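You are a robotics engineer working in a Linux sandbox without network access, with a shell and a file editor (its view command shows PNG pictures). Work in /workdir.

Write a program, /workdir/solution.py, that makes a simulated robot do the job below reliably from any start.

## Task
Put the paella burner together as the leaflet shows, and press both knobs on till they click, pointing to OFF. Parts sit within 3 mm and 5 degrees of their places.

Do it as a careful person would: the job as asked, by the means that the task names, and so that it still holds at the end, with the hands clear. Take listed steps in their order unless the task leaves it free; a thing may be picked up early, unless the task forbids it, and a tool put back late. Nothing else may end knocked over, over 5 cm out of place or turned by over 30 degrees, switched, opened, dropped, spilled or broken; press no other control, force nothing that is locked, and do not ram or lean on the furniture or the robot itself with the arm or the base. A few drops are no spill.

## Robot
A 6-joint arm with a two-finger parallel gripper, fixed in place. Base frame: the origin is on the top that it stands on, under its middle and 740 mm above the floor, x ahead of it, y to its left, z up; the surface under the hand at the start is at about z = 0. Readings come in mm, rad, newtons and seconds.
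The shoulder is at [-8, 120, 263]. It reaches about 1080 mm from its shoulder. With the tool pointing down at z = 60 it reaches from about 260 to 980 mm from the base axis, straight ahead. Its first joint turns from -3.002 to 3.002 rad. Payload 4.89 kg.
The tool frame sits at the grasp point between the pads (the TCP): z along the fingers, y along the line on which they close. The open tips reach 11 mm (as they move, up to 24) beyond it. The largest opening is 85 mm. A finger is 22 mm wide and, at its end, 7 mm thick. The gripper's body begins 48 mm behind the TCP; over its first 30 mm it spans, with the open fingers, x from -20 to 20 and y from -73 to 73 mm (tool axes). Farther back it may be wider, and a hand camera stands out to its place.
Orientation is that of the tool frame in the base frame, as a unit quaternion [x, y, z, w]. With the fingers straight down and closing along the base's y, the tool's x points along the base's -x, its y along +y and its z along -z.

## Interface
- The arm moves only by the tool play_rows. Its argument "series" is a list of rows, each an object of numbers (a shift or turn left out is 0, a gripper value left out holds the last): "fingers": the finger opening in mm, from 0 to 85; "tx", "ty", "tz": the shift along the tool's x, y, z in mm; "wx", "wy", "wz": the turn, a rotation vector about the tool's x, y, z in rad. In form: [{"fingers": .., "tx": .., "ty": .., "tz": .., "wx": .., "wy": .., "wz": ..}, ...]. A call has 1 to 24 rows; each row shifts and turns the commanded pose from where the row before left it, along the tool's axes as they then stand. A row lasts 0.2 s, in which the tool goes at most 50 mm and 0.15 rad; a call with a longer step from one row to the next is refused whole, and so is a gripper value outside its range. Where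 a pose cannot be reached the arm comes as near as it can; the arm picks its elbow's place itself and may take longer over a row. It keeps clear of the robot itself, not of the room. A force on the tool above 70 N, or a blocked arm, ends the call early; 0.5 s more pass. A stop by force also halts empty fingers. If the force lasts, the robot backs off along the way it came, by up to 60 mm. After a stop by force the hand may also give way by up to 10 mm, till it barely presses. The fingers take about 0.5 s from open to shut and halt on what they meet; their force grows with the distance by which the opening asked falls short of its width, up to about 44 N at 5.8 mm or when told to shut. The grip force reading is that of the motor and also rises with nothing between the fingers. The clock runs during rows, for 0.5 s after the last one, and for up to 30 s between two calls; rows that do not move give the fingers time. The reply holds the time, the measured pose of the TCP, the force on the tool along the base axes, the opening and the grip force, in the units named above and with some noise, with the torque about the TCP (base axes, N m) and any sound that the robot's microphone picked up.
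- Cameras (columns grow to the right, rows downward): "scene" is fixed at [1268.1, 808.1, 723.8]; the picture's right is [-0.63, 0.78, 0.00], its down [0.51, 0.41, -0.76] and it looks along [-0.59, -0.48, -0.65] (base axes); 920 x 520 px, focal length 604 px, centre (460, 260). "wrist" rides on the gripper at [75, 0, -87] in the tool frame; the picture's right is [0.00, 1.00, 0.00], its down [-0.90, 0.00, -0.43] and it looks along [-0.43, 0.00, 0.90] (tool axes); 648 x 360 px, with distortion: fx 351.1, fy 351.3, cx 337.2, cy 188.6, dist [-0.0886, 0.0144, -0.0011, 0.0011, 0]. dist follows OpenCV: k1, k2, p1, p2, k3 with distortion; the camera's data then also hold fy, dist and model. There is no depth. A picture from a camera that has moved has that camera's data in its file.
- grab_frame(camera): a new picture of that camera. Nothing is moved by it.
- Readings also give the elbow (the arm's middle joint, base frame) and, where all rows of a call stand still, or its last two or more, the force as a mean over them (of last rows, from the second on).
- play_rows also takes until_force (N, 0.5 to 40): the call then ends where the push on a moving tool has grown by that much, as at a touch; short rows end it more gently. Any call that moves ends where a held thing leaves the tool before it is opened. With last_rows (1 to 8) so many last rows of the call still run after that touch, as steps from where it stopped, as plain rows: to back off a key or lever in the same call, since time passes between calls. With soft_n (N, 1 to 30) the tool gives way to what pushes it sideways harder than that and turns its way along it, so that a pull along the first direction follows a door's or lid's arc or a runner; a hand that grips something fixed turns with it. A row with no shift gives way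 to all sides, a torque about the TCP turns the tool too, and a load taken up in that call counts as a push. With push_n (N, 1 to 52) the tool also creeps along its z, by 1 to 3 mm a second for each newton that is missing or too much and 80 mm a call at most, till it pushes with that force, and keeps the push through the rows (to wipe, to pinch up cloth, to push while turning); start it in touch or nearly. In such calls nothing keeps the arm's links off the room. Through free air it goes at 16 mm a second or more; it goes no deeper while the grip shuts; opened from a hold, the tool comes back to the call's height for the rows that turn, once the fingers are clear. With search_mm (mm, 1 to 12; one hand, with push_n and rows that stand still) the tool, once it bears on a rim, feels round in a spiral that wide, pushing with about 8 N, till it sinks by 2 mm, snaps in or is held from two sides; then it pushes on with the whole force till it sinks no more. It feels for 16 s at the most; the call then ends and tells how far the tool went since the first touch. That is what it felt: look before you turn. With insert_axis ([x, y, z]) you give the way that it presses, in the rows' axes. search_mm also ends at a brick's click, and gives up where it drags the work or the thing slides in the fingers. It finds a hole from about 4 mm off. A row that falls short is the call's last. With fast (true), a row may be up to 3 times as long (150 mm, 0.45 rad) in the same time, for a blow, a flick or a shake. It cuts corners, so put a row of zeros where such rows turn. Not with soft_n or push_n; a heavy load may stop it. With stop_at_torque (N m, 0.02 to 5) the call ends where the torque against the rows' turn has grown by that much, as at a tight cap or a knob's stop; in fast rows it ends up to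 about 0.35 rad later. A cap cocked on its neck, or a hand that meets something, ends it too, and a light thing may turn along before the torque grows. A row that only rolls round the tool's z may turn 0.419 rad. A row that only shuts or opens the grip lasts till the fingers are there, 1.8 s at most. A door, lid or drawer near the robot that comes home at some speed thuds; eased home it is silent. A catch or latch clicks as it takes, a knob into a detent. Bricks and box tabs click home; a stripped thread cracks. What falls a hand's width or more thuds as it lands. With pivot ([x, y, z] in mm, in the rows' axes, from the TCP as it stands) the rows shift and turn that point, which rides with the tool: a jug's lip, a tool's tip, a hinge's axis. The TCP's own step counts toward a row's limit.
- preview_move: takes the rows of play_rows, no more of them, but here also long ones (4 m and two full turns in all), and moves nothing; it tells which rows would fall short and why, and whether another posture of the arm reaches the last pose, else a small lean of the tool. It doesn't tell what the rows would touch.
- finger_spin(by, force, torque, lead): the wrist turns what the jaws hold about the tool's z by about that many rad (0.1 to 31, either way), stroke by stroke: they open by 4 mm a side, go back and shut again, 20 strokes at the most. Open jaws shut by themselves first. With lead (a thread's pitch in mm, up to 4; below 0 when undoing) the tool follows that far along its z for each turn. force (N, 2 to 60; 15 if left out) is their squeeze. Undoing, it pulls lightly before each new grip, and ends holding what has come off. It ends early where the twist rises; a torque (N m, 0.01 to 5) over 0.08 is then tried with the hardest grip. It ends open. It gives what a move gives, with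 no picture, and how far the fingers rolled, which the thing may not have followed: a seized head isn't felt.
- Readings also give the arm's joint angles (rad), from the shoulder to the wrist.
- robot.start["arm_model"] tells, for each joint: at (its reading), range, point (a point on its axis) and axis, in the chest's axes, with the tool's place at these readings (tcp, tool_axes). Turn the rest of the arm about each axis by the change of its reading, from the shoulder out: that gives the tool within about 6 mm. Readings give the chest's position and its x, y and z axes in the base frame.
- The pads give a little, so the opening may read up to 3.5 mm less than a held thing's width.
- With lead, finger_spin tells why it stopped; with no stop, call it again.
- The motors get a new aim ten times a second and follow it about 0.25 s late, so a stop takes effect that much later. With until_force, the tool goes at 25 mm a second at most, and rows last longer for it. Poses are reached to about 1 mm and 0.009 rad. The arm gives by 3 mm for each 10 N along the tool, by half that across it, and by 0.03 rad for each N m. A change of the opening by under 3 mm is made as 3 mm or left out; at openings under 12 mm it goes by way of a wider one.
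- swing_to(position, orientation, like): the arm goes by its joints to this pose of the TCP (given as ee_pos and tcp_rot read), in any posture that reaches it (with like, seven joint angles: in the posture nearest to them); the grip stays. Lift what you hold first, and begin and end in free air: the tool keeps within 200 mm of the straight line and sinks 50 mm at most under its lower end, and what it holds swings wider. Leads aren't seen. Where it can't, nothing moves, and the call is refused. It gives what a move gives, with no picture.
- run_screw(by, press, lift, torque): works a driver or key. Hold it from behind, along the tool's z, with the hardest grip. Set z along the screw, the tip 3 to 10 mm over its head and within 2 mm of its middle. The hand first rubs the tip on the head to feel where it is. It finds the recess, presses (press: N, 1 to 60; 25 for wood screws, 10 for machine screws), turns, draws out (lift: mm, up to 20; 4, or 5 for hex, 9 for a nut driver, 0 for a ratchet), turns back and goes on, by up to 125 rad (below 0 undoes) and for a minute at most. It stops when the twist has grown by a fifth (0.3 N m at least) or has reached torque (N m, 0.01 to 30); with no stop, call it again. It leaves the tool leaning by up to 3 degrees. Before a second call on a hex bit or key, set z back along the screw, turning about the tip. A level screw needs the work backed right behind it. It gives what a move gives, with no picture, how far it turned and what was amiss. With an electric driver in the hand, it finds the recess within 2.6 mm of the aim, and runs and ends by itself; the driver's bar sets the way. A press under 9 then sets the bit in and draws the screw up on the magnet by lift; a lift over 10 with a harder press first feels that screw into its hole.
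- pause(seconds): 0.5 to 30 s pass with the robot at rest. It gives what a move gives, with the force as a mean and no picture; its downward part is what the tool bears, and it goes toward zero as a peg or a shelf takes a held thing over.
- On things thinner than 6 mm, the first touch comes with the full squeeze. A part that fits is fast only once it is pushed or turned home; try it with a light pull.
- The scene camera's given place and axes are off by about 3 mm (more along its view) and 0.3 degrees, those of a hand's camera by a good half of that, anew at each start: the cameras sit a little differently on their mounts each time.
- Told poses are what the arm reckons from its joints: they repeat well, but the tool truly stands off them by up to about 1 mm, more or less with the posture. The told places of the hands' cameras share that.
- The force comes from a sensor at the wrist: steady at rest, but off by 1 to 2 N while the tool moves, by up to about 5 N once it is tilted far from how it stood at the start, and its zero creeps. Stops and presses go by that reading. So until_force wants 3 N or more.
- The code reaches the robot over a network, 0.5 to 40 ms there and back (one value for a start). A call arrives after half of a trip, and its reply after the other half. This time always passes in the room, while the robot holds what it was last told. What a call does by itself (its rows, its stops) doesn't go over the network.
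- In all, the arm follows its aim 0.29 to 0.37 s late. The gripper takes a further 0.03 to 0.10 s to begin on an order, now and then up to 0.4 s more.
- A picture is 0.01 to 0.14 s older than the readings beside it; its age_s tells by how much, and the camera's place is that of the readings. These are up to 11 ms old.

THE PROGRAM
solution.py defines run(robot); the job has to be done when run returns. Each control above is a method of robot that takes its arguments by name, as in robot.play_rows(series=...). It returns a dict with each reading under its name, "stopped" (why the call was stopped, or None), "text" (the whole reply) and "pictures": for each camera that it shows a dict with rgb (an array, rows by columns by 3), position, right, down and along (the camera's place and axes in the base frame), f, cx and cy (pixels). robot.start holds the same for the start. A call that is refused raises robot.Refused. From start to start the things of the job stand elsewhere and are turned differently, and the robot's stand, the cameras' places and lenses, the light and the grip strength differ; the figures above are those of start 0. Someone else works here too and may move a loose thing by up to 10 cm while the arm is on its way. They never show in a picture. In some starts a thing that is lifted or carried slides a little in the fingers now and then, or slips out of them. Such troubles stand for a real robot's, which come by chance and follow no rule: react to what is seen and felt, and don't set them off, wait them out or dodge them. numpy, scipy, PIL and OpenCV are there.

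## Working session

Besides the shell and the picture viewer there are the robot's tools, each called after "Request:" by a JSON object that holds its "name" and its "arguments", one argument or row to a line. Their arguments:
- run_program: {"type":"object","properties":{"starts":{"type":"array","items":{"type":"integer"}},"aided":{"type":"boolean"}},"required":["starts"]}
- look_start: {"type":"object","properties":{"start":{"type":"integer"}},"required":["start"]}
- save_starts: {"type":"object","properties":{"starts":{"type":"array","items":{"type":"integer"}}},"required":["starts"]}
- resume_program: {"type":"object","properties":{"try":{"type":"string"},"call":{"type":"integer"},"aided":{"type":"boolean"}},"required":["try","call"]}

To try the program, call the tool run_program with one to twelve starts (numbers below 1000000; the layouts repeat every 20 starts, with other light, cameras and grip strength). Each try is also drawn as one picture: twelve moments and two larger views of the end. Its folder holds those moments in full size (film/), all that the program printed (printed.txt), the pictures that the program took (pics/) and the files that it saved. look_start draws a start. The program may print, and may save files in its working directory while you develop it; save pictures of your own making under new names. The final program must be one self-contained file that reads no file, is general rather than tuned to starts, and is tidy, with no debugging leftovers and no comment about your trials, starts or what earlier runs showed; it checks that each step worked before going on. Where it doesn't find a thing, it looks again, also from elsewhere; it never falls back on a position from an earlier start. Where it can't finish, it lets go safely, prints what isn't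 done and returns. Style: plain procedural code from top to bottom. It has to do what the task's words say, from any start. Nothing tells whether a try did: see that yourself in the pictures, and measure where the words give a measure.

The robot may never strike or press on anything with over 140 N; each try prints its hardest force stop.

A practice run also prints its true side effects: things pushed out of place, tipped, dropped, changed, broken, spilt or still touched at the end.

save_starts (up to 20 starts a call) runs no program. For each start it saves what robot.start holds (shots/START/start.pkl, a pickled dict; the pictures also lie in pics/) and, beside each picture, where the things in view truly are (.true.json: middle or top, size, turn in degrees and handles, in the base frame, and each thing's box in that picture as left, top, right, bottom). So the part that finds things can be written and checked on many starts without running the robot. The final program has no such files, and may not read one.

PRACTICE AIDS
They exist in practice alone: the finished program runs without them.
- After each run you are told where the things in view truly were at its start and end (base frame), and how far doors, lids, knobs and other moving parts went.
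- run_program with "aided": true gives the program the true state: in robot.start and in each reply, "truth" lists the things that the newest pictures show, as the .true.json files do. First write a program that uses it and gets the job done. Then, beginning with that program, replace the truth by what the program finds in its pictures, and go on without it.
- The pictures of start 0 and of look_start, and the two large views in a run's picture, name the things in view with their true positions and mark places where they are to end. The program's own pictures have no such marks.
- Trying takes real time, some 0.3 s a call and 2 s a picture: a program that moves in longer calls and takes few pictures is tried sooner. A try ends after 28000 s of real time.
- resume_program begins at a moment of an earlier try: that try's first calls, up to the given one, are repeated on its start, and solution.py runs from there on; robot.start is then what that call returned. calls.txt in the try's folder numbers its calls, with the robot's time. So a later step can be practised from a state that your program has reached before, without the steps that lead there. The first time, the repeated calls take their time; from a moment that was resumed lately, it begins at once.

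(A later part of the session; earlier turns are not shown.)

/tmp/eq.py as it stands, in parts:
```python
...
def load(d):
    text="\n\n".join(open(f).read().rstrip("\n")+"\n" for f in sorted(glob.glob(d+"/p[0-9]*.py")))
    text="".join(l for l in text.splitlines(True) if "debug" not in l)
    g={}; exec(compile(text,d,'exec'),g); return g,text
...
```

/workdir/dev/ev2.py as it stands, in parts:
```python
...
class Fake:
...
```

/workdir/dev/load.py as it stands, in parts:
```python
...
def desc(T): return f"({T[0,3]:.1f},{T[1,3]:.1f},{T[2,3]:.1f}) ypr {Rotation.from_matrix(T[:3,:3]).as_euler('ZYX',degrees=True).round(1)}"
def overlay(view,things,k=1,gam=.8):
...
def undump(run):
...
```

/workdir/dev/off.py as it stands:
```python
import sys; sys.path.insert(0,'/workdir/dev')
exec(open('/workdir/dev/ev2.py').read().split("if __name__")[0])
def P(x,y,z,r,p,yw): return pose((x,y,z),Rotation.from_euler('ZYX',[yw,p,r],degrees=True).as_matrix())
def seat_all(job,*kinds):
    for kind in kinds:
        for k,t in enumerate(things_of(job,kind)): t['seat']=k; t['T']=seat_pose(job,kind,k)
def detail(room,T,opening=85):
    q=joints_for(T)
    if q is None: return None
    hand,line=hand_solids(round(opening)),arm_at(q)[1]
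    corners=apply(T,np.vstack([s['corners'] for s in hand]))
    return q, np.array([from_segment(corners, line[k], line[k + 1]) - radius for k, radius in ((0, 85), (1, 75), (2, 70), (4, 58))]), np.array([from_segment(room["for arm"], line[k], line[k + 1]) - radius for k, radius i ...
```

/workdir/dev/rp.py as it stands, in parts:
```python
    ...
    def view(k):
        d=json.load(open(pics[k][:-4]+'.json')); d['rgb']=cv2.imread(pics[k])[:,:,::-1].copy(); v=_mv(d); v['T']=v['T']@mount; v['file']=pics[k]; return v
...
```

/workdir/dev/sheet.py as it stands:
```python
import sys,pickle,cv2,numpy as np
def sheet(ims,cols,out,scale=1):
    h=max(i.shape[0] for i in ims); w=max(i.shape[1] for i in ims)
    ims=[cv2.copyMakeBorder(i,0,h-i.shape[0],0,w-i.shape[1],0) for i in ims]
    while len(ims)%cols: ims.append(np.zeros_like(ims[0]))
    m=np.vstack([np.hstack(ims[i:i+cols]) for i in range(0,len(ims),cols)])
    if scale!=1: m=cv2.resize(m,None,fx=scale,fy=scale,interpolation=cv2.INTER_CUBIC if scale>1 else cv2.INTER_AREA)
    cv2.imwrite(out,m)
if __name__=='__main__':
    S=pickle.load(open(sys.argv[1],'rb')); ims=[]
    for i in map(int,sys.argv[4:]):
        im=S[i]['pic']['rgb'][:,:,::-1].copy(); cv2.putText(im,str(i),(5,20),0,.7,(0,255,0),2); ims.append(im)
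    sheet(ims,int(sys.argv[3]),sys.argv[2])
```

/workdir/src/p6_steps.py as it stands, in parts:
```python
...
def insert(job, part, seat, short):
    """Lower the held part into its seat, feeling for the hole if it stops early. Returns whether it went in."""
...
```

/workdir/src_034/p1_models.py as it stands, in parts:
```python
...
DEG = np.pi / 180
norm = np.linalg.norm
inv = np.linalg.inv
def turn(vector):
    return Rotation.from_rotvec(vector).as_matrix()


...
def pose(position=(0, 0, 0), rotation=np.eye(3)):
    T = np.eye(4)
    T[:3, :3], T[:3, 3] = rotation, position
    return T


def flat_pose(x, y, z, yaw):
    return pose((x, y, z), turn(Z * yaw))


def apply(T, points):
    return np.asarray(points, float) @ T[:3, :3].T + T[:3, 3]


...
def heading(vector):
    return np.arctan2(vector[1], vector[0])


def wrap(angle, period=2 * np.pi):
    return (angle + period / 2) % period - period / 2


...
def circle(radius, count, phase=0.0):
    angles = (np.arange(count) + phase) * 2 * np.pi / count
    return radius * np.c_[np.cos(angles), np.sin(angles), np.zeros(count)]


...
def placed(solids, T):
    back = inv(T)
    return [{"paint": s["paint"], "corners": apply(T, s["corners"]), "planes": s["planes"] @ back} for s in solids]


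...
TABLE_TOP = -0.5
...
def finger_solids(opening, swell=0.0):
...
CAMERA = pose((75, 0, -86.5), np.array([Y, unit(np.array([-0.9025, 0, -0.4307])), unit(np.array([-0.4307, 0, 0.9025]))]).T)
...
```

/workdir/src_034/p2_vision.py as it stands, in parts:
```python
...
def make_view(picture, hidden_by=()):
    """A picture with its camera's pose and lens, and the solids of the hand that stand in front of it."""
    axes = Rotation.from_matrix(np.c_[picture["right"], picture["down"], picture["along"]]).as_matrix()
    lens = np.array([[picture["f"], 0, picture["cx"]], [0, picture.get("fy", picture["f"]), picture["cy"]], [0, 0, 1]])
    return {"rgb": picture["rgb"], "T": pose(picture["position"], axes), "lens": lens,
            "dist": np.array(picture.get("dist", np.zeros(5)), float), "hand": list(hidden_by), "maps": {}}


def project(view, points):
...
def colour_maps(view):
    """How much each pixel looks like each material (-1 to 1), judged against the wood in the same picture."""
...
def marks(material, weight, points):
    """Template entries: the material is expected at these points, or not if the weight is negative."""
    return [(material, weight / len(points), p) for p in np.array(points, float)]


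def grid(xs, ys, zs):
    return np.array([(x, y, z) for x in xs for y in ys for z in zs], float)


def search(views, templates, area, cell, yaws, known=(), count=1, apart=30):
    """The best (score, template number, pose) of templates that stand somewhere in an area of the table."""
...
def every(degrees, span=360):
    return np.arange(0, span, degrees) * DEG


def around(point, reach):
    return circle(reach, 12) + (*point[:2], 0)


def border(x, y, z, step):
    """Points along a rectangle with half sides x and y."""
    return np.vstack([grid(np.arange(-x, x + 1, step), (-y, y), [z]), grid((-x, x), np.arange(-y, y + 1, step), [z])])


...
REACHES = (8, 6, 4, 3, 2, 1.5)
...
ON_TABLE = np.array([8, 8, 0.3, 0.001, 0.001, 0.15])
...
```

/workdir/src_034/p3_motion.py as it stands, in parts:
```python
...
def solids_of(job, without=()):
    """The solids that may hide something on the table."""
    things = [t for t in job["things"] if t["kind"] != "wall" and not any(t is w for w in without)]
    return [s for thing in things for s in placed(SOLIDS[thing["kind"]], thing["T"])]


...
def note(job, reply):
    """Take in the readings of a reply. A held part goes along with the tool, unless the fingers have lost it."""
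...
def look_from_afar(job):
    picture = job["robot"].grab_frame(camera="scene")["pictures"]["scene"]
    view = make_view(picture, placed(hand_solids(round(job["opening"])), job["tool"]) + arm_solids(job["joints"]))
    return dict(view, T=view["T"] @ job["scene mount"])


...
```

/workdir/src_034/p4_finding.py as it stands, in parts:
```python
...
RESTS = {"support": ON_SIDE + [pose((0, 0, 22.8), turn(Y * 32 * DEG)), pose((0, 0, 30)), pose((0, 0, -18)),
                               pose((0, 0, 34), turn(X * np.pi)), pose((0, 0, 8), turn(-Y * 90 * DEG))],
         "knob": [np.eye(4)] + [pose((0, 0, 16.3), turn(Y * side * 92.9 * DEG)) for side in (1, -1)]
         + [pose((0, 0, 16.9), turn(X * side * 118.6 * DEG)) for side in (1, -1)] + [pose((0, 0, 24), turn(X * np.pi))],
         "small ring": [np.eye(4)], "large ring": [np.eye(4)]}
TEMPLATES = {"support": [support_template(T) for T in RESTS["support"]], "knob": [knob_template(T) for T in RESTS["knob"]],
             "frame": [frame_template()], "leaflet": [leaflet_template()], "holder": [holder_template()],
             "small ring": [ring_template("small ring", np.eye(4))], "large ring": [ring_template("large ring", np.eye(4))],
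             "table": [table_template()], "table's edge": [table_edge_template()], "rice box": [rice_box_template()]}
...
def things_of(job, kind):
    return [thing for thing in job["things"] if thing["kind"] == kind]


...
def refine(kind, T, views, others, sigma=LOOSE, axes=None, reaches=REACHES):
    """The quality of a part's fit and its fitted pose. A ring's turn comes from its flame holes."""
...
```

View /tmp/a.png

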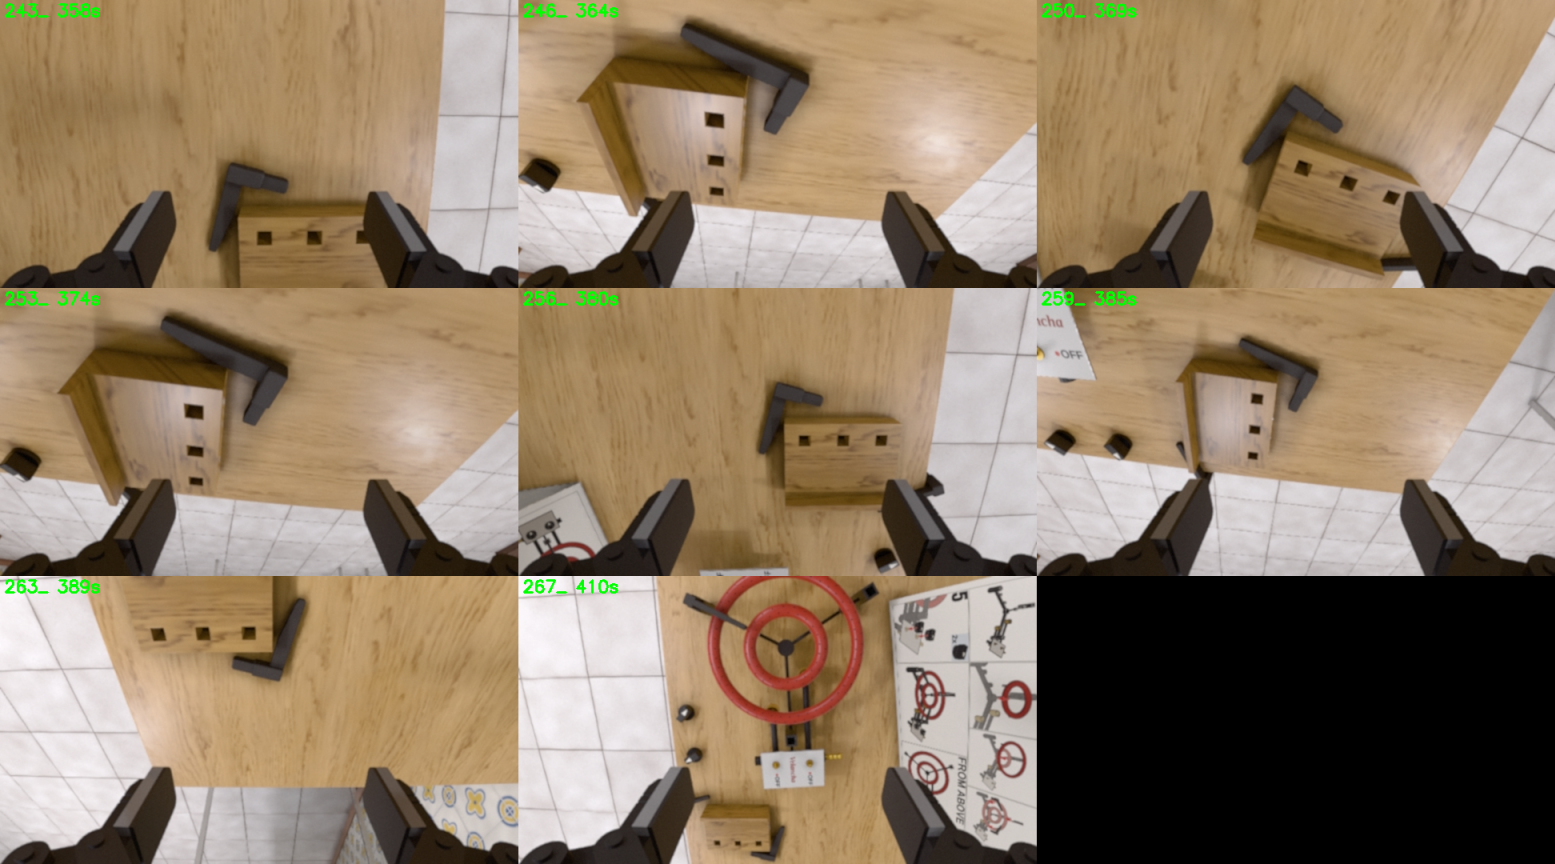

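```bash
cd /workdir; cat >> dev/load.py <<'EOF'

def views_at(run,t0,t1,mount,opening=85):
    run=glob.glob(f'/workdir/runs/{run}')[0]
    times=[float(l.split()[1]) for l in open(run+'/calls.txt') if 'grab_frame' in l]
    pics=[p for p in sorted(glob.glob(run+'/pics/*.png'),key=lambda f:int(f.split('/')[-1].split('_')[0])) if not p.split('/')[-1].startswith('000_')]
    out=[]
    for t,p in zip(times,pics):
        if 'wrist' in p and t0<=t<=t1:
            j=dict(json.load(open(p[:-4]+'.json')),rgb=cv2.imread(p)[:,:,::-1].copy())
            tool=make_view(j)['T']@inv(CAMERA); v=make_view(j,placed(finger_solids(opening,1.2),tool)); v['T']=v['T']@mount; out.append(v)
    return out
EOF
cat > dev/w423.py <<'EOF'
import sys; sys.path.insert(0,'/workdir/dev')
exec(open('/workdir/dev/load.py').read())
D=undump('035_start423'); job=[d[1] for d in D if d[1]['time']<354][-1]; job['held']=None
part=min(things_of(job,'support'),key=lambda t:norm(t['T'][:3,3]-(1021,-218,3)))
for t0,t1 in ((355,360),(355,366),(367,371),(367,376),(455,462),(455,470),(561,575)):
    views=views_at('035_start423',t0,t1,job['mount']); print('views',len(views))
    area=around(np.array([940,-210.]),90); cell=np.clip(min(view["T"][2, 3] for view in views) / 170, 1.5, 3)
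    found=search(views,TEMPLATES['support'],area,cell,every(5),solids_of(job,[part]),2,25)
    for s,n,T in found[:4]:
        G=T@RESTS['support'][n]; o=solids_of(job,[part])
        print(round(s,2),n,desc(G),[ (round(q,2)) for q,F in [refine('support',G,views,o),refine('support',G,views,o,reaches=(12,*REACHES)),refine('support',G,views,o,reaches=(16,12,*REACHES))]],
          [round(refine('support',pose(G[:3,3],turn(Z*a*DEG)@G[:3,:3]),views,o)[0],2) for a in (-5,5)])
EOF
OMP_NUM_THREADS=1 python dev/w423.py; ls shots | wc -l; cat dev/tb.py | head -40; cat dev/lf4.py | head -40
```

```text
views 1
0.88 0 (960.4,-217.6,8.0) ypr [165.    2.9  90. ] [np.float64(0.66), np.float64(0.43), np.float64(0.47)] [np.float64(0.43), np.float64(0.66)]
0.83 6 (962.0,-220.7,8.0) ypr [-105.  -90.    0.] [np.float64(0.65), np.float64(0.62), np.float64(0.59)] [np.float64(0.63), np.float64(0.58)]
0.81 2 (949.5,-184.9,22.8) ypr [-175.   32.    0.] [np.float64(0.14), np.float64(0.2), np.float64(0.11)] [np.float64(0.27), np.float64(0.24)]
0.75 6 (918.4,-178.7,8.0) ypr [165. -90.   0.] [np.float64(0.24), np.float64(0.21), np.float64(0.3)] [np.float64(0.2), np.float64(0.22)]
views 2
0.79 0 (962.5,-219.0,8.0) ypr [160.    2.9  90. ] [np.float64(0.34), np.float64(0.3), np.float64(0.31)] [np.float64(0.31), np.float64(0.63)]
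0.63 5 (959.5,-186.0,34.0) ypr [-90.   0. 180.] [np.float64(0.16), np.float64(0.16), np.float64(0.17)] [np.float64(0.17), np.float64(0.17)]
0.62 1 (946.0,-181.5,8.0) ypr [-105.     2.9  -90. ] [np.float64(0.18), np.float64(0.16), np.float64(0.17)] [np.float64(0.16), np.float64(0.18)]
0.6 1 (979.0,-184.5,8.0) ypr [145.    2.9 -90. ] [np.float64(0.09), np.float64(0.1), np.float64(0.09)] [np.float64(0.09), np.float64(0.11)]
views 1
0.82 0 (961.2,-215.1,8.0) ypr [165.    2.9  90. ] [np.float64(0.61), np.float64(0.61), np.float64(0.39)] [np.float64(0.4), np.float64(0.61)]
0.79 6 (962.7,-213.5,8.0) ypr [-105.  -90.    0.] [np.float64(0.61), np.float64(0.64), np.float64(0.64)] [np.float64(0.66), np.float64(0.65)]
0.76 2 (934.9,-185.7,22.8) ypr [-175.   32.    0.] [np.float64(0.11), np.float64(0.11), np.float64(0.09)] [np.float64(0.09), np.float64(0.12)]
0.75 3 (968.9,-190.4,30.0) ypr [180.   0.   0.] [np.float64(0.3), np.float64(0.31), np.float64(0.14)] [np.float64(0.15), np.float64(0.33)]
views 2
0.76 0 (964.0,-219.0,8.0) ypr [160.    2.9  90. ] [np.float64(0.33), np.float64(0.33), np.float64(0.33)] [np.float64(0.32), np.float64(0.58)]
0.63 5 (962.5,-183.0,34.0) ypr [ -95.    0. -180.] [np.float64(0.16), np.float64(0.15), np.float64(0.18)] [np.float64(0.16), np.float64(0.16)]
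0.63 1 (946.0,-180.0,8.0) ypr [-105.     2.9  -90. ] [np.float64(0.17), np.float64(0.17), np.float64(0.17)] [np.float64(0.18), np.float64(0.17)]
0.6 1 (979.0,-183.0,8.0) ypr [145.    2.9 -90. ] [np.float64(0.07), np.float64(0.09), np.float64(0.09)] [np.float64(0.07), np.float64(0.1)]
views 0
118
exec(open('/workdir/dev/lf.py').read().split("if __name__=='__main__':\n  for name")[0])
res=pickle.load(open('/tmp/lf4.pkl','rb'))
tpl=[marks("wood", 0.5, np.vstack([border(650-d, 350-d, 0, 40) for d in (4,12,24)])) + marks("wood", -0.5, np.vstack([border(650+d, 350+d, 0, 40) for d in (4,12,24)]))]
for name in sys.argv[1:]:
    n=int(name.split('start')[1]); vs=sweep_views(name)
    mates=[e['table'] for m,e,*_ in res if m%20==n%20]; t0=time.time()
    s,_,T=search(vs,tpl,around(mates[0][:3,3],70),4,heading(mates[0][:3,0])+np.arange(-3,3.1,.5)*DEG,SOLIDS['stand'])[0]
    print(name,round(s,2),desc(T),[tuple((inv(T)@M)[:2,3].round().astype(int).tolist()) for M in mates],round(time.time()-t0,1),flush=True)
"""first look on many saved starts: outliers against the layout's median"""
exec(open('/workdir/dev/off.py').read())
import os
from multiprocessing import Pool
def one(n):
    global debug
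    sc=[]
    def debug(*a): sc.append(a[1])
    st=pickle.load(open(f'/workdir/shots/{n}/start.pkl','rb'))
    job={"robot":Fake(st),"held":None,"mount":np.eye(4),"scene mount":np.eye(4),"failed grips":[],"snaps":0}
    note(job,st); job['aim']=job['tool']; first_look(job)
    r=things_of(job,'rice box')
    return n,dict(table=job['table'],leaflet=things_of(job,'leaflet')[0]['T'],frame=job['frame']['T'],rice=r[0]['T'] if r else None),sc,clearance(obstacles(job),job['tool'],85),job['tool'],job['joints']
if __name__=='__main__':
    res=Pool(2).map(one,sorted(int(d) for d in os.listdir('/workdir/shots')))
    pickle.dump(res,open('/tmp/lf4.pkl','wb'))
    worst={}
    for n,d,sc,cl,tool,q in res:
        for k,T in d.items():
            if T is None: print(n,k,'none',end='; '); continue
            mates=[e[k] for m,e,*_ in res if m%20==n%20 and e[k] is not None]
            ref=min(mates,key=lambda A:sum(gap(A,B)[0]+100*gap(A,B)[1] for B in mates))
            dd,a=gap(ref,T)
            if dd>(40 if k=='rice' else 25) or a>(25 if k=='rice' else 4.5)*DEG: print('\n',n,k,round(dd),round(a/DEG),np.round(sc,2),end='; ')
        jj=joints_for(tool)
        if cl<10 or jj is None or np.abs(jj-q).max()>.05: print('\n',n,'start clearance',cl,jj,q)
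    print(len(res),'lowest leaflet scores',sorted((round(r[2][0],2),r[0]) for r in res)[:8])<sys>:0: UserWarning: Gimbal lock detected. Setting third angle to zero since it is not possible to uniquely determine all angles.
Traceback (most recent call last):
  File "/workdir/dev/w423.py", line 7, in <module>
    area=around(np.array([940,-210.]),90); cell=np.clip(min(view["T"][2, 3] for view in views) / 170, 1.5, 3)
                                                        ~~~^^^^^^^^^^^^^^^^^^^^^^^^^^^^^^^^^^^
ValueError: min() iterable argument is empty
```

```bash
cd /workdir; cat > dev/w423.py <<'EOF'
import sys; sys.path.insert(0,'/workdir/dev')
import warnings; warnings.simplefilter('ignore')
exec(open('/workdir/dev/load.py').read())
D=undump('035_start423'); job=[d[1] for d in D if d[1]['time']<354][-1]; job['held']=None
part=min(things_of(job,'support'),key=lambda t:norm(t['T'][:3,3]-(1021,-218,3)))
print([(t['kind'],desc(t['T'])) for t in job['things']])
ims=[]
for t0,t1 in ((355,360),(355,366),(367,371),(367,376),(455,468),(455,474),(561,580)):
    views=views_at('035_start423',t0,t1,job['mount']); print('views',len(views))
    if not views: continue
    area=around(np.array([940,-210.]),90); cell=np.clip(min(view["T"][2, 3] for view in views) / 170, 1.5, 3)
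    found=search(views,TEMPLATES['support'],area,cell,every(5),solids_of(job,[part]),2,25)
    for s,n,T in found[:2]:
        o=solids_of(job,[part]); out=[]
        for a in (0,-5,5):
            G=T@flat_pose(0,0,TABLE_TOP,a*DEG)@RESTS['support'][n]
            q,F=refine('support',G,views,o); q2,F2=refine('support',G,views,o,ON_TABLE,pose(G[:3,3])); q3,F3=refine('support',F2,views,o)
            out+=[q,q2,q3]
        print(round(s,2),n,desc(T),np.array(out).reshape(3,3).round(2).tolist())
    true=flat_pose(962.9,-217.1,-0.3,164.7*DEG)@RESTS['support'][0]
    q,F=refine('support',true,views,o); print('  true',round(q,2),desc(F))
    ims.append(overlay(views[-1],[('support',true),('holder',things_of(job,'holder')[0]['T'])],2))
sheet(ims[:4],2,'/tmp/a.png',0.7)
EOF
OMP_NUM_THREADS=1 python dev/w423.py
```

```text
[('frame', '(510.3,-158.6,-0.5) ypr [3.6 0.  0. ]'), ('stand', '(0.0,0.0,0.0) ypr [0. 0. 0.]'), ('wall', '(550.0,-34.0,0.0) ypr [0.5 0.  0. ]'), ('leaflet', '(631.7,59.1,0.0) ypr [8.5 0.  0. ]'), ('rice box', '(69.3,224.7,0.0) ypr [-20.   0.   0.]'), ('large ring', '(510.5,-159.0,54.8) ypr [ 3.7  0.  -0.1]'), ('small ring', '(510.3,-158.2,55.4) ypr [ 3.5 -0.3  0.7]'), ('knob', '(719.8,-344.1,0.8) ypr [-62.6   0.4  -1.3]'), ('knob', '(631.6,-352.3,-0.0) ypr [139.1   0.3   1.1]'), ('support', '(443.3,-292.9,120.0) ypr [63.5 -0.3 -0.1]'), ('support', '(838.2,-400.4,-19.2) ypr [109.6   0.3   2. ]'), ('support', '(1021.0,-218.8,3.5) ypr [136.9 -76.1   8.8]'), ('holder', '(884.7,-263.3,-0.0) ypr [-179.9   -0.    -0. ]')]
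views 1
0.88 0 (960.4,-217.6,0.0) ypr [165.   0.   0.] [[0.65, 0.66, 0.65], [0.43, 0.54, 0.65], [0.66, 0.65, 0.67]]
0.83 6 (962.0,-220.7,0.0) ypr [-105.    0.    0.] [[0.6, 0.52, 0.61], [0.62, 0.53, 0.66], [0.59, 0.53, 0.61]]
  true 0.67 (963.0,-217.1,8.8) ypr [164.6   3.9  88.6]
views 2
0.79 0 (962.5,-219.0,0.0) ypr [160.   0.   0.] [[0.3, 0.21, 0.31], [0.3, 0.21, 0.32], [0.63, 0.64, 0.63]]
0.63 5 (959.5,-186.0,0.0) ypr [-90.   0.   0.] [[0.16, 0.12, 0.16], [0.18, 0.12, 0.15], [0.17, 0.12, 0.17]]
  true 0.63 (962.8,-216.9,7.9) ypr [164.8   3.4  89.7]
views 1
0.82 0 (961.2,-215.1,0.0) ypr [165.   0.   0.] [[0.61, 0.62, 0.61], [0.39, 0.29, 0.4], [0.61, 0.62, 0.61]]
0.79 6 (962.7,-213.5,0.0) ypr [-105.    0.    0.] [[0.63, 0.55, 0.64], [0.62, 0.55, 0.65], [0.64, 0.55, 0.68]]
  true 0.61 (962.8,-217.0,7.8) ypr [164.4   3.5  88.1]
views 2
0.76 0 (964.0,-219.0,0.0) ypr [160.   0.   0.] [[0.31, 0.24, 0.32], [0.31, 0.23, 0.32], [0.58, 0.57, 0.43]]
0.63 5 (962.5,-183.0,0.0) ypr [-95.   0.   0.] [[0.15, 0.14, 0.16], [0.15, 0.14, 0.16], [0.15, 0.14, 0.15]]
  true 0.44 (963.0,-215.9,7.3) ypr [165.3   4.3  96.1]
views 0
views 1
0.86 0 (961.0,-219.0,0.0) ypr [160.   0.   0.] [[0.43, 0.58, 0.55], [0.41, 0.59, 0.55], [0.56, 0.58, 0.56]]
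0.86 6 (962.5,-219.0,0.0) ypr [-100.    0.    0.] [[0.63, 0.69, 0.64], [0.69, 0.69, 0.64], [0.63, 0.69, 0.65]]
  true 0.56 (962.9,-217.0,8.7) ypr [164.5   3.3  89.1]
views 2
0.79 0 (962.5,-213.0,0.0) ypr [165.   0.   0.] [[0.19, 0.28, 0.2], [0.22, 0.26, 0.27], [0.6, 0.59, 0.6]]
0.78 6 (959.5,-234.0,0.0) ypr [-95.   0.   0.] [[0.54, 0.39, 0.8], [0.67, 0.39, 0.79], [0.73, 0.38, 0.8]]
  true 0.6 (962.6,-217.0,7.7) ypr [164.6   3.1  90. ]
```

View /tmp/a.png

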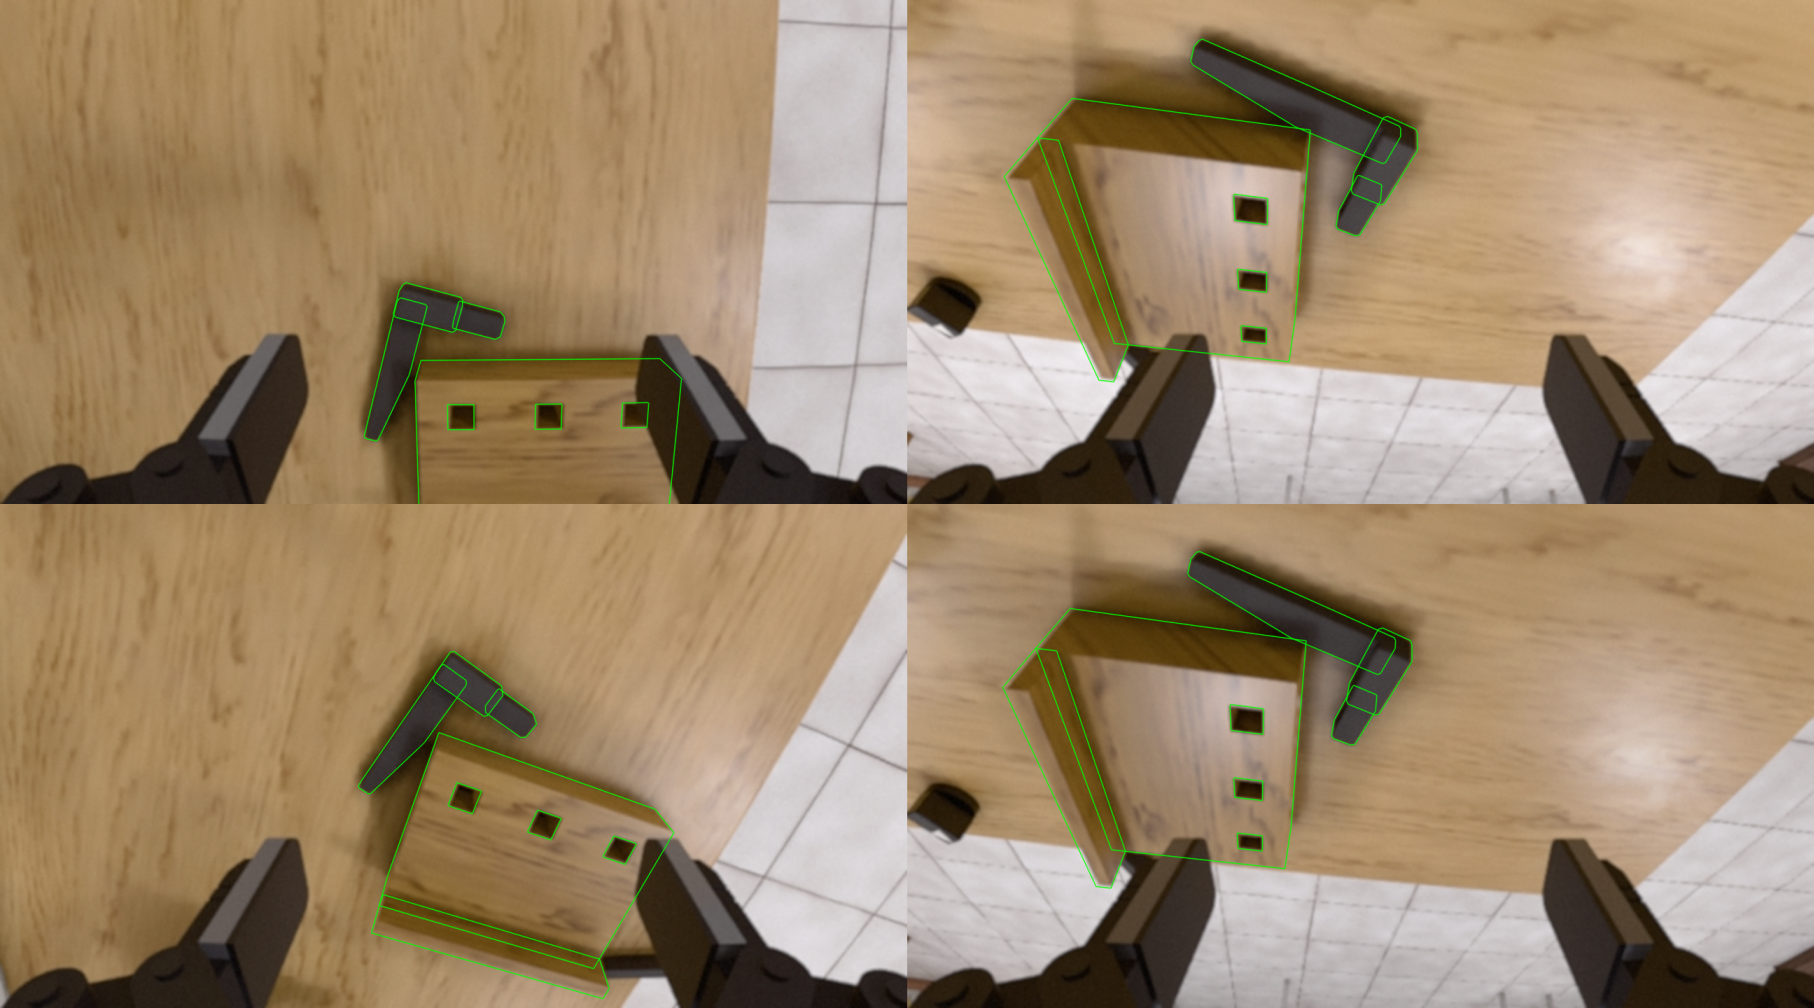

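Request:
{"name": "save_starts", "arguments": {
  "starts": [411,431,451,471,491,511,531,551,571,591]
}}

```text
shots/411: start.pkl, pics/000_scene.true.json, pics/000_wrist.true.json
shots/431: start.pkl, pics/000_scene.true.json, pics/000_wrist.true.json
shots/451: start.pkl, pics/000_scene.true.json, pics/000_wrist.true.json
shots/471: start.pkl, pics/000_scene.true.json, pics/000_wrist.true.json
shots/491: start.pkl, pics/000_scene.true.json, pics/000_wrist.true.json
shots/511: start.pkl, pics/000_scene.true.json, pics/000_wrist.true.json
shots/531: start.pkl, pics/000_scene.true.json, pics/000_wrist.true.json
shots/551: start.pkl, pics/000_scene.true.json, pics/000_wrist.true.json
shots/571: start.pkl, pics/000_scene.true.json, pics/000_wrist.true.json
shots/591: start.pkl, pics/000_scene.true.json, pics/000_wrist.true.json
```

```bash
cd /workdir; cat dev/off.py | head -30; cat > dev/tb2.py <<'EOF'
import sys; sys.path.insert(0,'/workdir/dev')
exec(open('/workdir/dev/off.py').read())
res=pickle.load(open('/tmp/lf4.pkl','rb'))
for k in range(20):
    Ts=[d['table'] for n,d,*_ in res if n%20==k]; L=[d['leaflet'] for n,d,*_ in res if n%20==k]
    print(k,'robot in table',np.median([inv(T)[:2,3] for T in Ts],0),'yaws',[round(heading(T[:3,0])/DEG) for T in Ts],'leaflet',np.median([(inv(T)@l)[:2,3] for T,l in zip(Ts,L)],0),round(wrap(heading(L[0][:3,0])-heading(Ts[0][:3,0]))/DEG))
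EOF
OMP_NUM_THREADS=1 python dev/tb2.py
```

```text
import sys; sys.path.insert(0,'/workdir/dev')
exec(open('/workdir/dev/ev2.py').read().split("if __name__")[0])
def P(x,y,z,r,p,yw): return pose((x,y,z),Rotation.from_euler('ZYX',[yw,p,r],degrees=True).as_matrix())
def seat_all(job,*kinds):
    for kind in kinds:
        for k,t in enumerate(things_of(job,kind)): t['seat']=k; t['T']=seat_pose(job,kind,k)
def detail(room,T,opening=85):
    q=joints_for(T)
    if q is None: return None
    hand,line=hand_solids(round(opening)),arm_at(q)[1]
    corners=apply(T,np.vstack([s['corners'] for s in hand]))
    return q, np.array([from_segment(corners, line[k], line[k + 1]) - radius for k, radius in ((0, 85), (1, 75), (2, 70), (4, 58))]), np.array([from_segment(room["for arm"], line[k], line[k + 1]) - radius for k, radius in ((2, 66), (3, 82), (4, 62), (5, 68), (6, 64))]), round(float(clearance(room,T,opening)),1)
0 robot in table [544. 130.] yaws [180, 180, 180, 180, 180, 180] leaflet [ 15. 113.] 6
1 robot in table [544.  88.] yaws [180, 180, 180, 180, 180, 180] leaflet [87. 95.] 6
2 robot in table [544. 100.] yaws [180, 180, 180, 180, 180, 180, 180] leaflet [ 66. 104.] 10
3 robot in table [-556.   32.] yaws [0, 0, 0, 0, 0, 0] leaflet [84. 88.] 10
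4 robot in table [556.  88.] yaws [180, 180, 180, 180, 180, 180] leaflet [24. 74.] 4
5 robot in table [554.5  76. ] yaws [180, 180, 178, 180, 180, 180] leaflet [74.81 92.16] -2
6 robot in table [398. 184.] yaws [90, 90, 90, 90, 90, 90] leaflet [-66.  92.] 4
7 robot in table [452. 184.] yaws [90, 90, 90] leaflet [-36.  74.] 0
8 robot in table [550. 136.] yaws [180, 180, 180, 180, 180, 180] leaflet [ 24. 116.] -2
9 robot in table [544.  88.] yaws [180, 180, 180, 180, 180, 180, 180] leaflet [48. 62.] 0
10 robot in table [550.  34.] yaws [180, 180, 180, 180, 180, 178] leaflet [78. 98.] 10
11 robot in table [550. 136.] yaws [180, 180, 180, 180, 180, 180] leaflet [81. 74.] -2
12 robot in table [544.  88.] yaws [180, 180, 180, 180, 180, 180] leaflet [-75. 104.] 0
13 robot in table [550.  82.] yaws [180, 180, 180, 180, 180, 180] leaflet [ 36. 119.] -8
14 robot in table [544.  88.] yaws [180, 180, 180, 180, 180, 180] leaflet [66. 98.] 2
15 robot in table [452. 184.] yaws [90, 90, 90, 90, 90, 90] leaflet [ 9. 32.] 0
16 robot in table [404. 190.] yaws [90, 90, 90, 90, 90, 90] leaflet [-60. 107.] -8
17 robot in table [544.  88.] yaws [180, 180, 180, 180, 180, 180] leaflet [-6. 86.] 4
18 robot in table [556.  88.] yaws [180, 180, 180, 180, 180] leaflet [78. 80.] 0
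19 robot in table [554.3  88. ] yaws [180, 180, 180, 180, 178, 180] leaflet [-11.95  72.59] 2
```

```bash
cd /workdir; cat > dev/tb3.py <<'EOF'
import sys; sys.path.insert(0,'/workdir/dev')
exec(open('/workdir/dev/off.py').read())
ims=[]
for n in (411,431,451,471):
    st=pickle.load(open(f'/workdir/shots/{n}/start.pkl','rb'))
    job={"robot":Fake(st),"held":None,"mount":np.eye(4),"scene mount":np.eye(4),"failed grips":[],"click":False}
    note(job,st); job['aim']=job['tool']; v=look_from_afar(job)
    if n==411: v['rgb']=cv2.imread('/workdir/runs/035_start411/pics/001_scene.png')[:,:,::-1].copy()
    f=search([v], TEMPLATES["table"], around(np.zeros(2), 800), 12, every(2, 180),count=3,apart=60)
    print(n,[(round(s,2),desc(T)) for s,_,T in f])
    m=((colour_maps(v)['wood']+1)*127).astype(np.uint8); im=cv2.cvtColor(m,cv2.COLOR_GRAY2BGR)//2+v['rgb'][:,:,::-1]//2
    for T,c in ((f[0][2],(0,0,255)),(flat_pose(550,136,0,0),(0,255,0))):
        for p in project(v,apply(T,border(650,350,0,10))): cv2.circle(im,tuple(p.round().astype(int)),1,c,-1)
    ims.append(im)
sheet(ims,2,'/tmp/a.png',0.9)
EOF
OMP_NUM_THREADS=1 python dev/tb3.py
```

```text
411 [(0.36, '(592.0,256.0,0.0) ypr [162.   0.   0.]'), (0.35, '(544.0,148.0,0.0) ypr [0. 0. 0.]'), (0.33, '(496.0,292.0,0.0) ypr [160.   0.   0.]')]
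431 [(0.46, '(556.0,136.0,0.0) ypr [0. 0. 0.]'), (0.32, '(556.0,280.0,0.0) ypr [178.   0.   0.]'), (0.31, '(628.0,136.0,0.0) ypr [0. 0. 0.]')]
451 [(0.41, '(544.0,136.0,0.0) ypr [0. 0. 0.]'), (0.31, '(592.0,244.0,0.0) ypr [164.   0.   0.]'), (0.28, '(496.0,268.0,0.0) ypr [164.   0.   0.]')]
471 [(0.52, '(556.0,136.0,0.0) ypr [0. 0. 0.]'), (0.34, '(676.0,136.0,0.0) ypr [0. 0. 0.]'), (0.33, '(760.0,136.0,0.0) ypr [0. 0. 0.]')]
```

View /tmp/a.png

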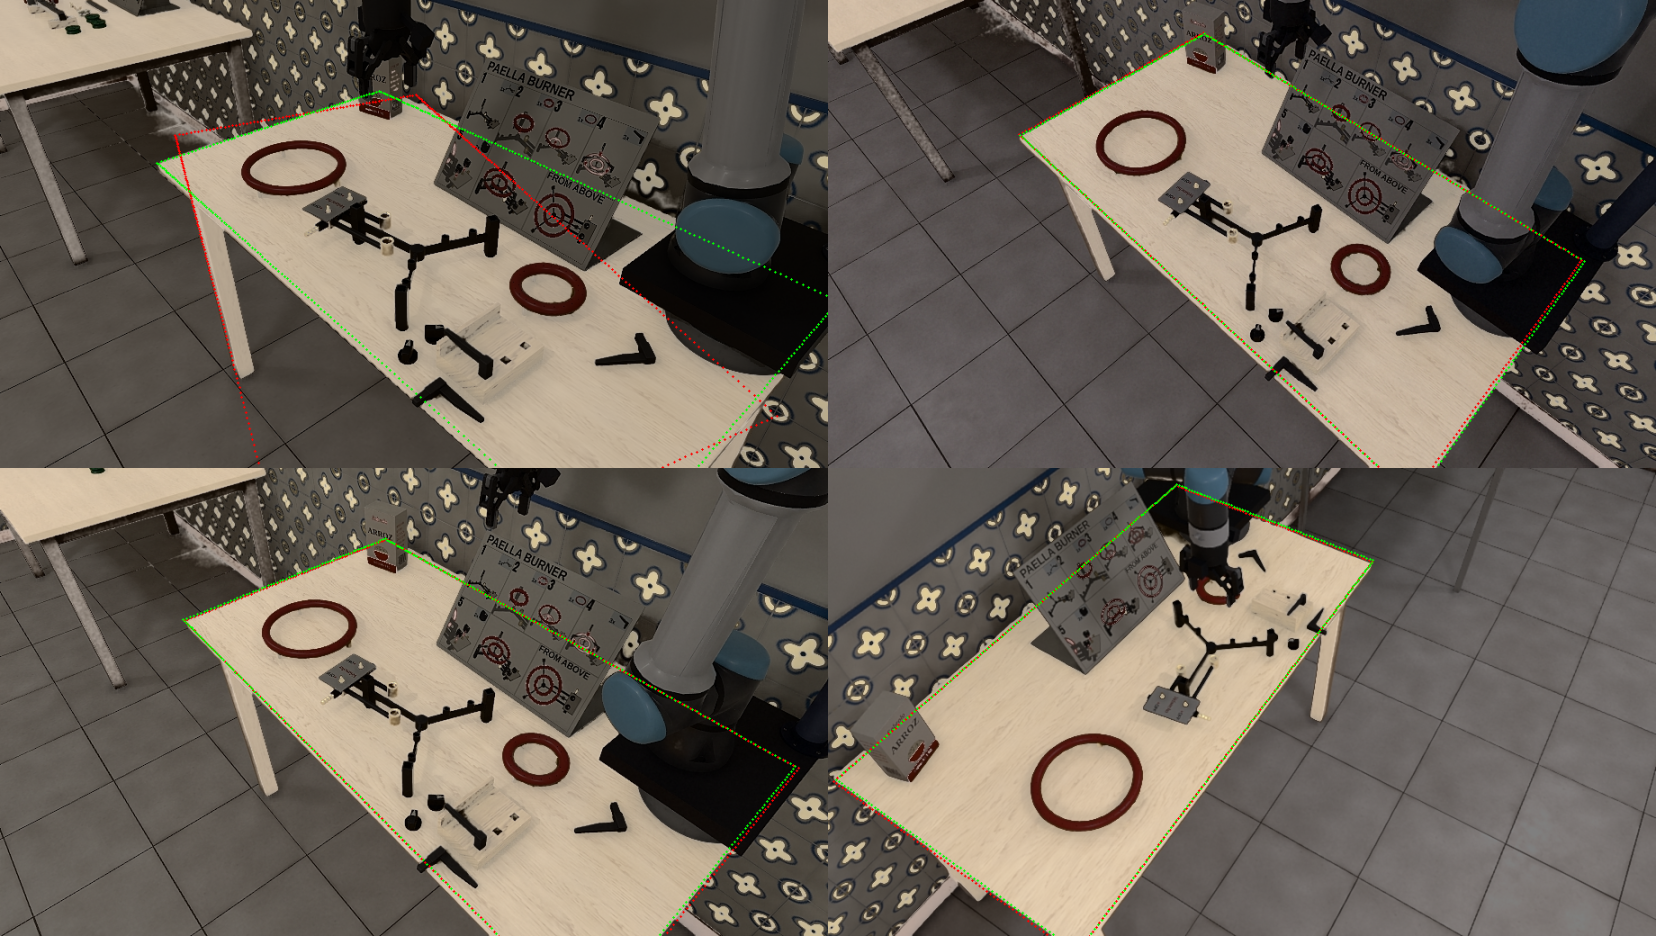

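```bash
cd /workdir; cat > dev/tb4.py <<'EOF'
import sys,os; sys.path.insert(0,'/workdir/dev')
exec(open('/workdir/dev/off.py').read())
from multiprocessing import Pool
res=pickle.load(open('/tmp/lf4.pkl','rb'))
ref={k:next(d['table'] for n,d,*_ in res if n%20==k and round(heading(d['table'][:3,0])/DEG)%90==0) for k in range(20)}
def bands(spec,step=50): return [m for d,w in spec for m in marks('wood',w,border(650+d,350+d,0,step))]
T={'old':TEMPLATES['table'][0],'edge':TEMPLATES["table's edge"][0],
   'wide':bands([(-50,.2),(-18,.3),(18,-.3),(50,-.2)]),
   'out':bands([(-50,.15),(-18,.25),(18,-.3),(50,-.2),(110,-.1)]),
   'mix':bands([(-200,.1),(-50,.1),(-18,.25),(18,-.3),(50,-.15),(110,-.1)])}
def one(n):
    st=pickle.load(open(f'/workdir/shots/{n}/start.pkl','rb'))
    job={"robot":Fake(st),"held":None,"mount":np.eye(4),"scene mount":np.eye(4),"failed grips":[],"click":False}
    note(job,st); job['aim']=job['tool']; v=look_from_afar(job); out=[]
    for k,t in T.items():
        f=search([v],[t],around(np.zeros(2),800),12,every(2,180),count=4,apart=70)
        ok=[norm(P[:2,3]-ref[n%20][:2,3])<45 and abs(wrap(heading(P[:3,0])-heading(ref[n%20][:3,0]),np.pi))<5*DEG for _,_,P in f]
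        good=max([s for (s,_,_),o in zip(f,ok) if o],default=0); bad=max(s for (s,_,_),o in zip(f,ok) if not o)
        out+=[(good-bad)/max(good,bad), norm(f[0][2][:2,3]-ref[n%20][:2,3])]
    return out
if __name__=='__main__':
    ns=sorted(int(d) for d in os.listdir('/workdir/shots')); R=np.array(Pool(2).map(one,ns))
    for i,k in enumerate(T):
        o=R[:,2*i].argsort()[:6]; print(k,[(ns[j],round(R[j,2*i],2)) for j in o],'median',np.median(R[:,2*i]).round(2),'err',np.percentile(R[:,2*i+1],[50,95,100]))
EOF
time OMP_NUM_THREADS=1 python dev/tb4.py
```

```text
old [(411, np.float64(-0.03)), (17, np.float64(0.03)), (105, np.float64(0.07)), (110, np.float64(0.09)), (128, np.float64(0.09)), (134, np.float64(0.1))] median 0.27 err [ 12.    26.83 140.46]
edge [(531, np.float64(-0.23)), (17, np.float64(-0.1)), (411, np.float64(0.05)), (128, np.float64(0.1)), (105, np.float64(0.12)), (5, np.float64(0.13))] median 0.29 err [ 12.    26.83 144.  ]
wide [(17, np.float64(-0.11)), (105, np.float64(0.1)), (411, np.float64(0.13)), (134, np.float64(0.14)), (13, np.float64(0.15)), (128, np.float64(0.15))] median 0.3 err [ 12.    26.83 132.  ]
out [(17, np.float64(-0.13)), (115, np.float64(0.07)), (411, np.float64(0.08)), (571, np.float64(0.08)), (13, np.float64(0.09)), (105, np.float64(0.09))] median 0.26 err [ 12.    26.83 132.  ]
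mix [(17, np.float64(-0.07)), (411, np.float64(-0.02)), (531, np.float64(0.03)), (84, np.float64(0.06)), (13, np.float64(0.06)), (571, np.float64(0.07))] median 0.24 err [ 12.    26.83 145.99]
real	1m3.251s
user	2m1.371s
sys	0m1.349s
```

```bash
cd /workdir; python - <<'EOF'
s=open('dev/tb4.py').read()
a=s.index("def bands"); b=s.index("def one")
s=s[:a]+'''def bands(spec,step=50): return [m for d,w in spec for m in marks('w01',w,border(650+d,350+d,0,step))]
inner=marks('w01',1,grid(range(-600,601,60),range(-300,301,60),[0]))
def scaled(t,k): return [(m,w*k,p) for m,w,p in t]
T={'old01':[('w01',w,p) for _,w,p in TEMPLATES['table'][0]],'edge01':[('w01',w,p) for _,w,p in TEMPLATES["table's edge"][0]],
   'wide':bands([(-50,.2),(-18,.3),(18,-.3),(50,-.2)]),
   'area':scaled(inner,.5)+bands([(-18,.5),(18,-.5)]),
   'mix':bands([(-200,.1),(-50,.15),(-18,.3),(18,-.3),(50,-.15),(110,-.1)])}
'''+s[b:]
s=s.replace("out=[]\n","out=[]; colour_maps(v)['w01']=(colour_maps(v)['wood']+1)/2\n")
s=s.replace("        good=max(","        keep=[(np.abs(inv(P)[:2,3])<(620,290)).all() or sys.argv[1]=='0' for _,_,P in f]; ok=[o for o,k in zip(ok,keep) if k]+[False]; f=[x for x,k in zip(f,keep) if k]+[(0,0,np.eye(4))]\n        good=max(").replace("count=4","count=8")
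open('dev/tb4.py','w').write(s)
EOF
time OMP_NUM_THREADS=1 python dev/tb4.py 0;  OMP_NUM_THREADS=1 python dev/tb4.py 1
```

```text
old01 [(411, np.float64(0.0)), (1, np.float64(0.03)), (109, np.float64(0.03)), (105, np.float64(0.04)), (128, np.float64(0.04)), (42, np.float64(0.05))] median 0.18 err [12.   26.83 37.95]
edge01 [(531, np.float64(-0.2)), (17, np.float64(0.05)), (1, np.float64(0.07)), (411, np.float64(0.09)), (105, np.float64(0.12)), (5, np.float64(0.15))] median 0.29 err [12.   26.83 49.48]
wide [(105, np.float64(0.1)), (17, np.float64(0.11)), (5, np.float64(0.11)), (1, np.float64(0.12)), (531, np.float64(0.14)), (134, np.float64(0.15))] median 0.3 err [12.   26.83 36.  ]
area [(411, np.float64(0.03)), (531, np.float64(0.03)), (1, np.float64(0.04)), (17, np.float64(0.05)), (109, np.float64(0.05)), (128, np.float64(0.06))] median 0.15 err [12.   26.83 37.95]
mix [(531, np.float64(0.01)), (411, np.float64(0.04)), (1, np.float64(0.06)), (97, np.float64(0.08)), (109, np.float64(0.08)), (17, np.float64(0.08))] median 0.23 err [12.   26.83 37.95]
old01 [(1, np.float64(0.03)), (109, np.float64(0.03)), (105, np.float64(0.04)), (42, np.float64(0.05)), (134, np.float64(0.06)), (114, np.float64(0.1))] median 0.22 err [12.   26.83 37.95]
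edge01 [(531, np.float64(-0.2)), (1, np.float64(0.07)), (105, np.float64(0.12)), (5, np.float64(0.15)), (134, np.float64(0.17)), (150, np.float64(0.17))] median 0.33 err [12.   26.83 49.48]
wide [(105, np.float64(0.1)), (17, np.float64(0.11)), (1, np.float64(0.12)), (134, np.float64(0.15)), (110, np.float64(0.18)), (5, np.float64(0.19))] median 0.33 err [12.   26.83 36.  ]
area [(109, np.float64(0.05)), (17, np.float64(0.06)), (105, np.float64(0.08)), (13, np.float64(0.08)), (531, np.float64(0.08)), (42, np.float64(0.09))] median 0.17 err [12.   26.83 37.95]
mix [(1, np.float64(0.06)), (109, np.float64(0.08)), (42, np.float64(0.1)), (128, np.float64(0.11)), (134, np.float64(0.15)), (110, np.float64(0.16))] median 0.27 err [12.   26.83 37.95]
real	1m1.476s
user	1m59.390s
sys	0m0.955s
```

```bash
cd /workdir; cp -r src src_035; cat dev/mc2.py | head -50; cat dev/ev2.py | head -50; awk '$2>=700 && $2<=712' runs/035_start439/calls.txt
```

```text
exec(open('/workdir/dev/mc.py').read().split("if __name__")[0])
def why(job,part):
    kind,room=part['kind'],obstacles(job,part)
    takes=[g for g in GRIPS[kind] if access(room,kind,part['T'],g)]
    ends=[g for g in GRIPS[kind] if any(seating(room,kind,seat_pose(job,kind,s),g) for s in free_seats(job,kind))]
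    sp=[middle_of(dict(part,T=p[0][0]))[:2].round() for p in stopovers(job,part,room)]
    c=middle_of(part); free=room_around(job,room,c[None])[0]
    print('   at',desc(part['T']),'free %.0f'%free,'takes',len(takes),'ends',len(ends),'spots',[tuple(s) for s in sp],flush=True)
for a in sys.argv[1:]:
    n,seed,drop=map(int,a.split(','))
    job,part=scenario(n,seed,drop); print(a,part['kind'])
    for k in range(3):
        why(job,part)
        m=plan_move(job,part)
        if m: print('   move',m['seat']); break
        w=plan_push(job,part)
        if not w: print('   no push'); break
        part['T']=w[1]@inv(w[0])@part['T']
"""planner on truth layouts"""
exec(open('/workdir/dev/load.py').read())
import sys
def debug(*a): pass
class Fake:
    def __init__(s,st): s.st=st
    def grab_frame(s,camera): return s.st
import copy
_cache={}
def true_job(n,side):
    import os
    f=f"/tmp/tj{n}_{side}.pkl"
    if not os.path.exists(f): j={k:v for k,v in true_job0(n,side).items() if k not in ("robot","reply")}; open(f,"wb").write(pickle.dumps(j))
    return pickle.load(open(f,"rb"))
def true_job0(n,side):
    st=pickle.load(open(f'/workdir/shots/{n}/start.pkl','rb'))
    job={"robot":Fake(st),"held":None,"mount":np.eye(4),"scene mount":np.eye(4),"failed grips":[],"snaps":0}
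    note(job,st); job['aim']=job['hub']=job['tool']; first_look(job)
    for t in truth(n):
        c=np.array(t['centre']); yaw=t['yaw']*DEG; nm=t['name']
        if 'frame' in nm: job['frame']['T']=flat_pose(c[0],c[1],0,yaw)@pose((-80,0,0))
        if 'ring' in nm: job['things'].append({'kind':nm.split()[0]+' ring','T':flat_pose(c[0],c[1],0,yaw)})
        if 'knob' in nm: job['things'].append({'kind':'knob','T':flat_pose(c[0],c[1],0,yaw)})
        if 'holder' in nm: job['things'].append({'kind':'holder','T':flat_pose(c[0],c[1],0,yaw+np.pi)})
        if nm=='pan support':
            tl=t['tilt']; R=turn(Z*(yaw+np.pi))@(turn(X*side*tl*DEG) if tl>55 else turn(Y*tl*DEG))
            if tl>80: R=turn(Z*(yaw+np.pi))@RESTS['support'][side<0][:3,:3]
            T=pose(c-R@(38.5,0,5),R)
            if tl>80: T[2,3]=8
            job['things'].append({'kind':'support','T':T,'tilt':tl})
    return job
if __name__=='__main__':
  for n in map(int,sys.argv[1:]):
    job=true_job(n,1); out=[]; t0=time.time()
    for kind in SEATS:
        for part in sorted(things_of(job,kind),key=lambda p:p['T'][2,2]):
            s=kind[0]+str(part.get('tilt',''))+':'
            for k in range(3):
                m=plan_move(job,part)
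                if not m: s+='FAIL'; break
                part['T']=m['target']; s+='%.0f'%m['cost']+('>' if m['seat'] is None else '')
                if m['seat'] is not None: part['seat']=m['seat']; break
            out.append(s)
    print(n,' '.join(out),'rice' if things_of(job,'rice box') else 'NORICE','%.0fs'%(time.time()-t0),flush=True)
385 700.5 s play_rows
386 701.8 s play_rows
387 702.8 s pause
388 703.8 s pause
389 703.8 s grab_frame
390 706.9 s play_rows
391 707.9 s pause
392 707.9 s grab_frame
393 710.8 s play_rows
394 711.8 s pause
395 711.9 s grab_frame
```

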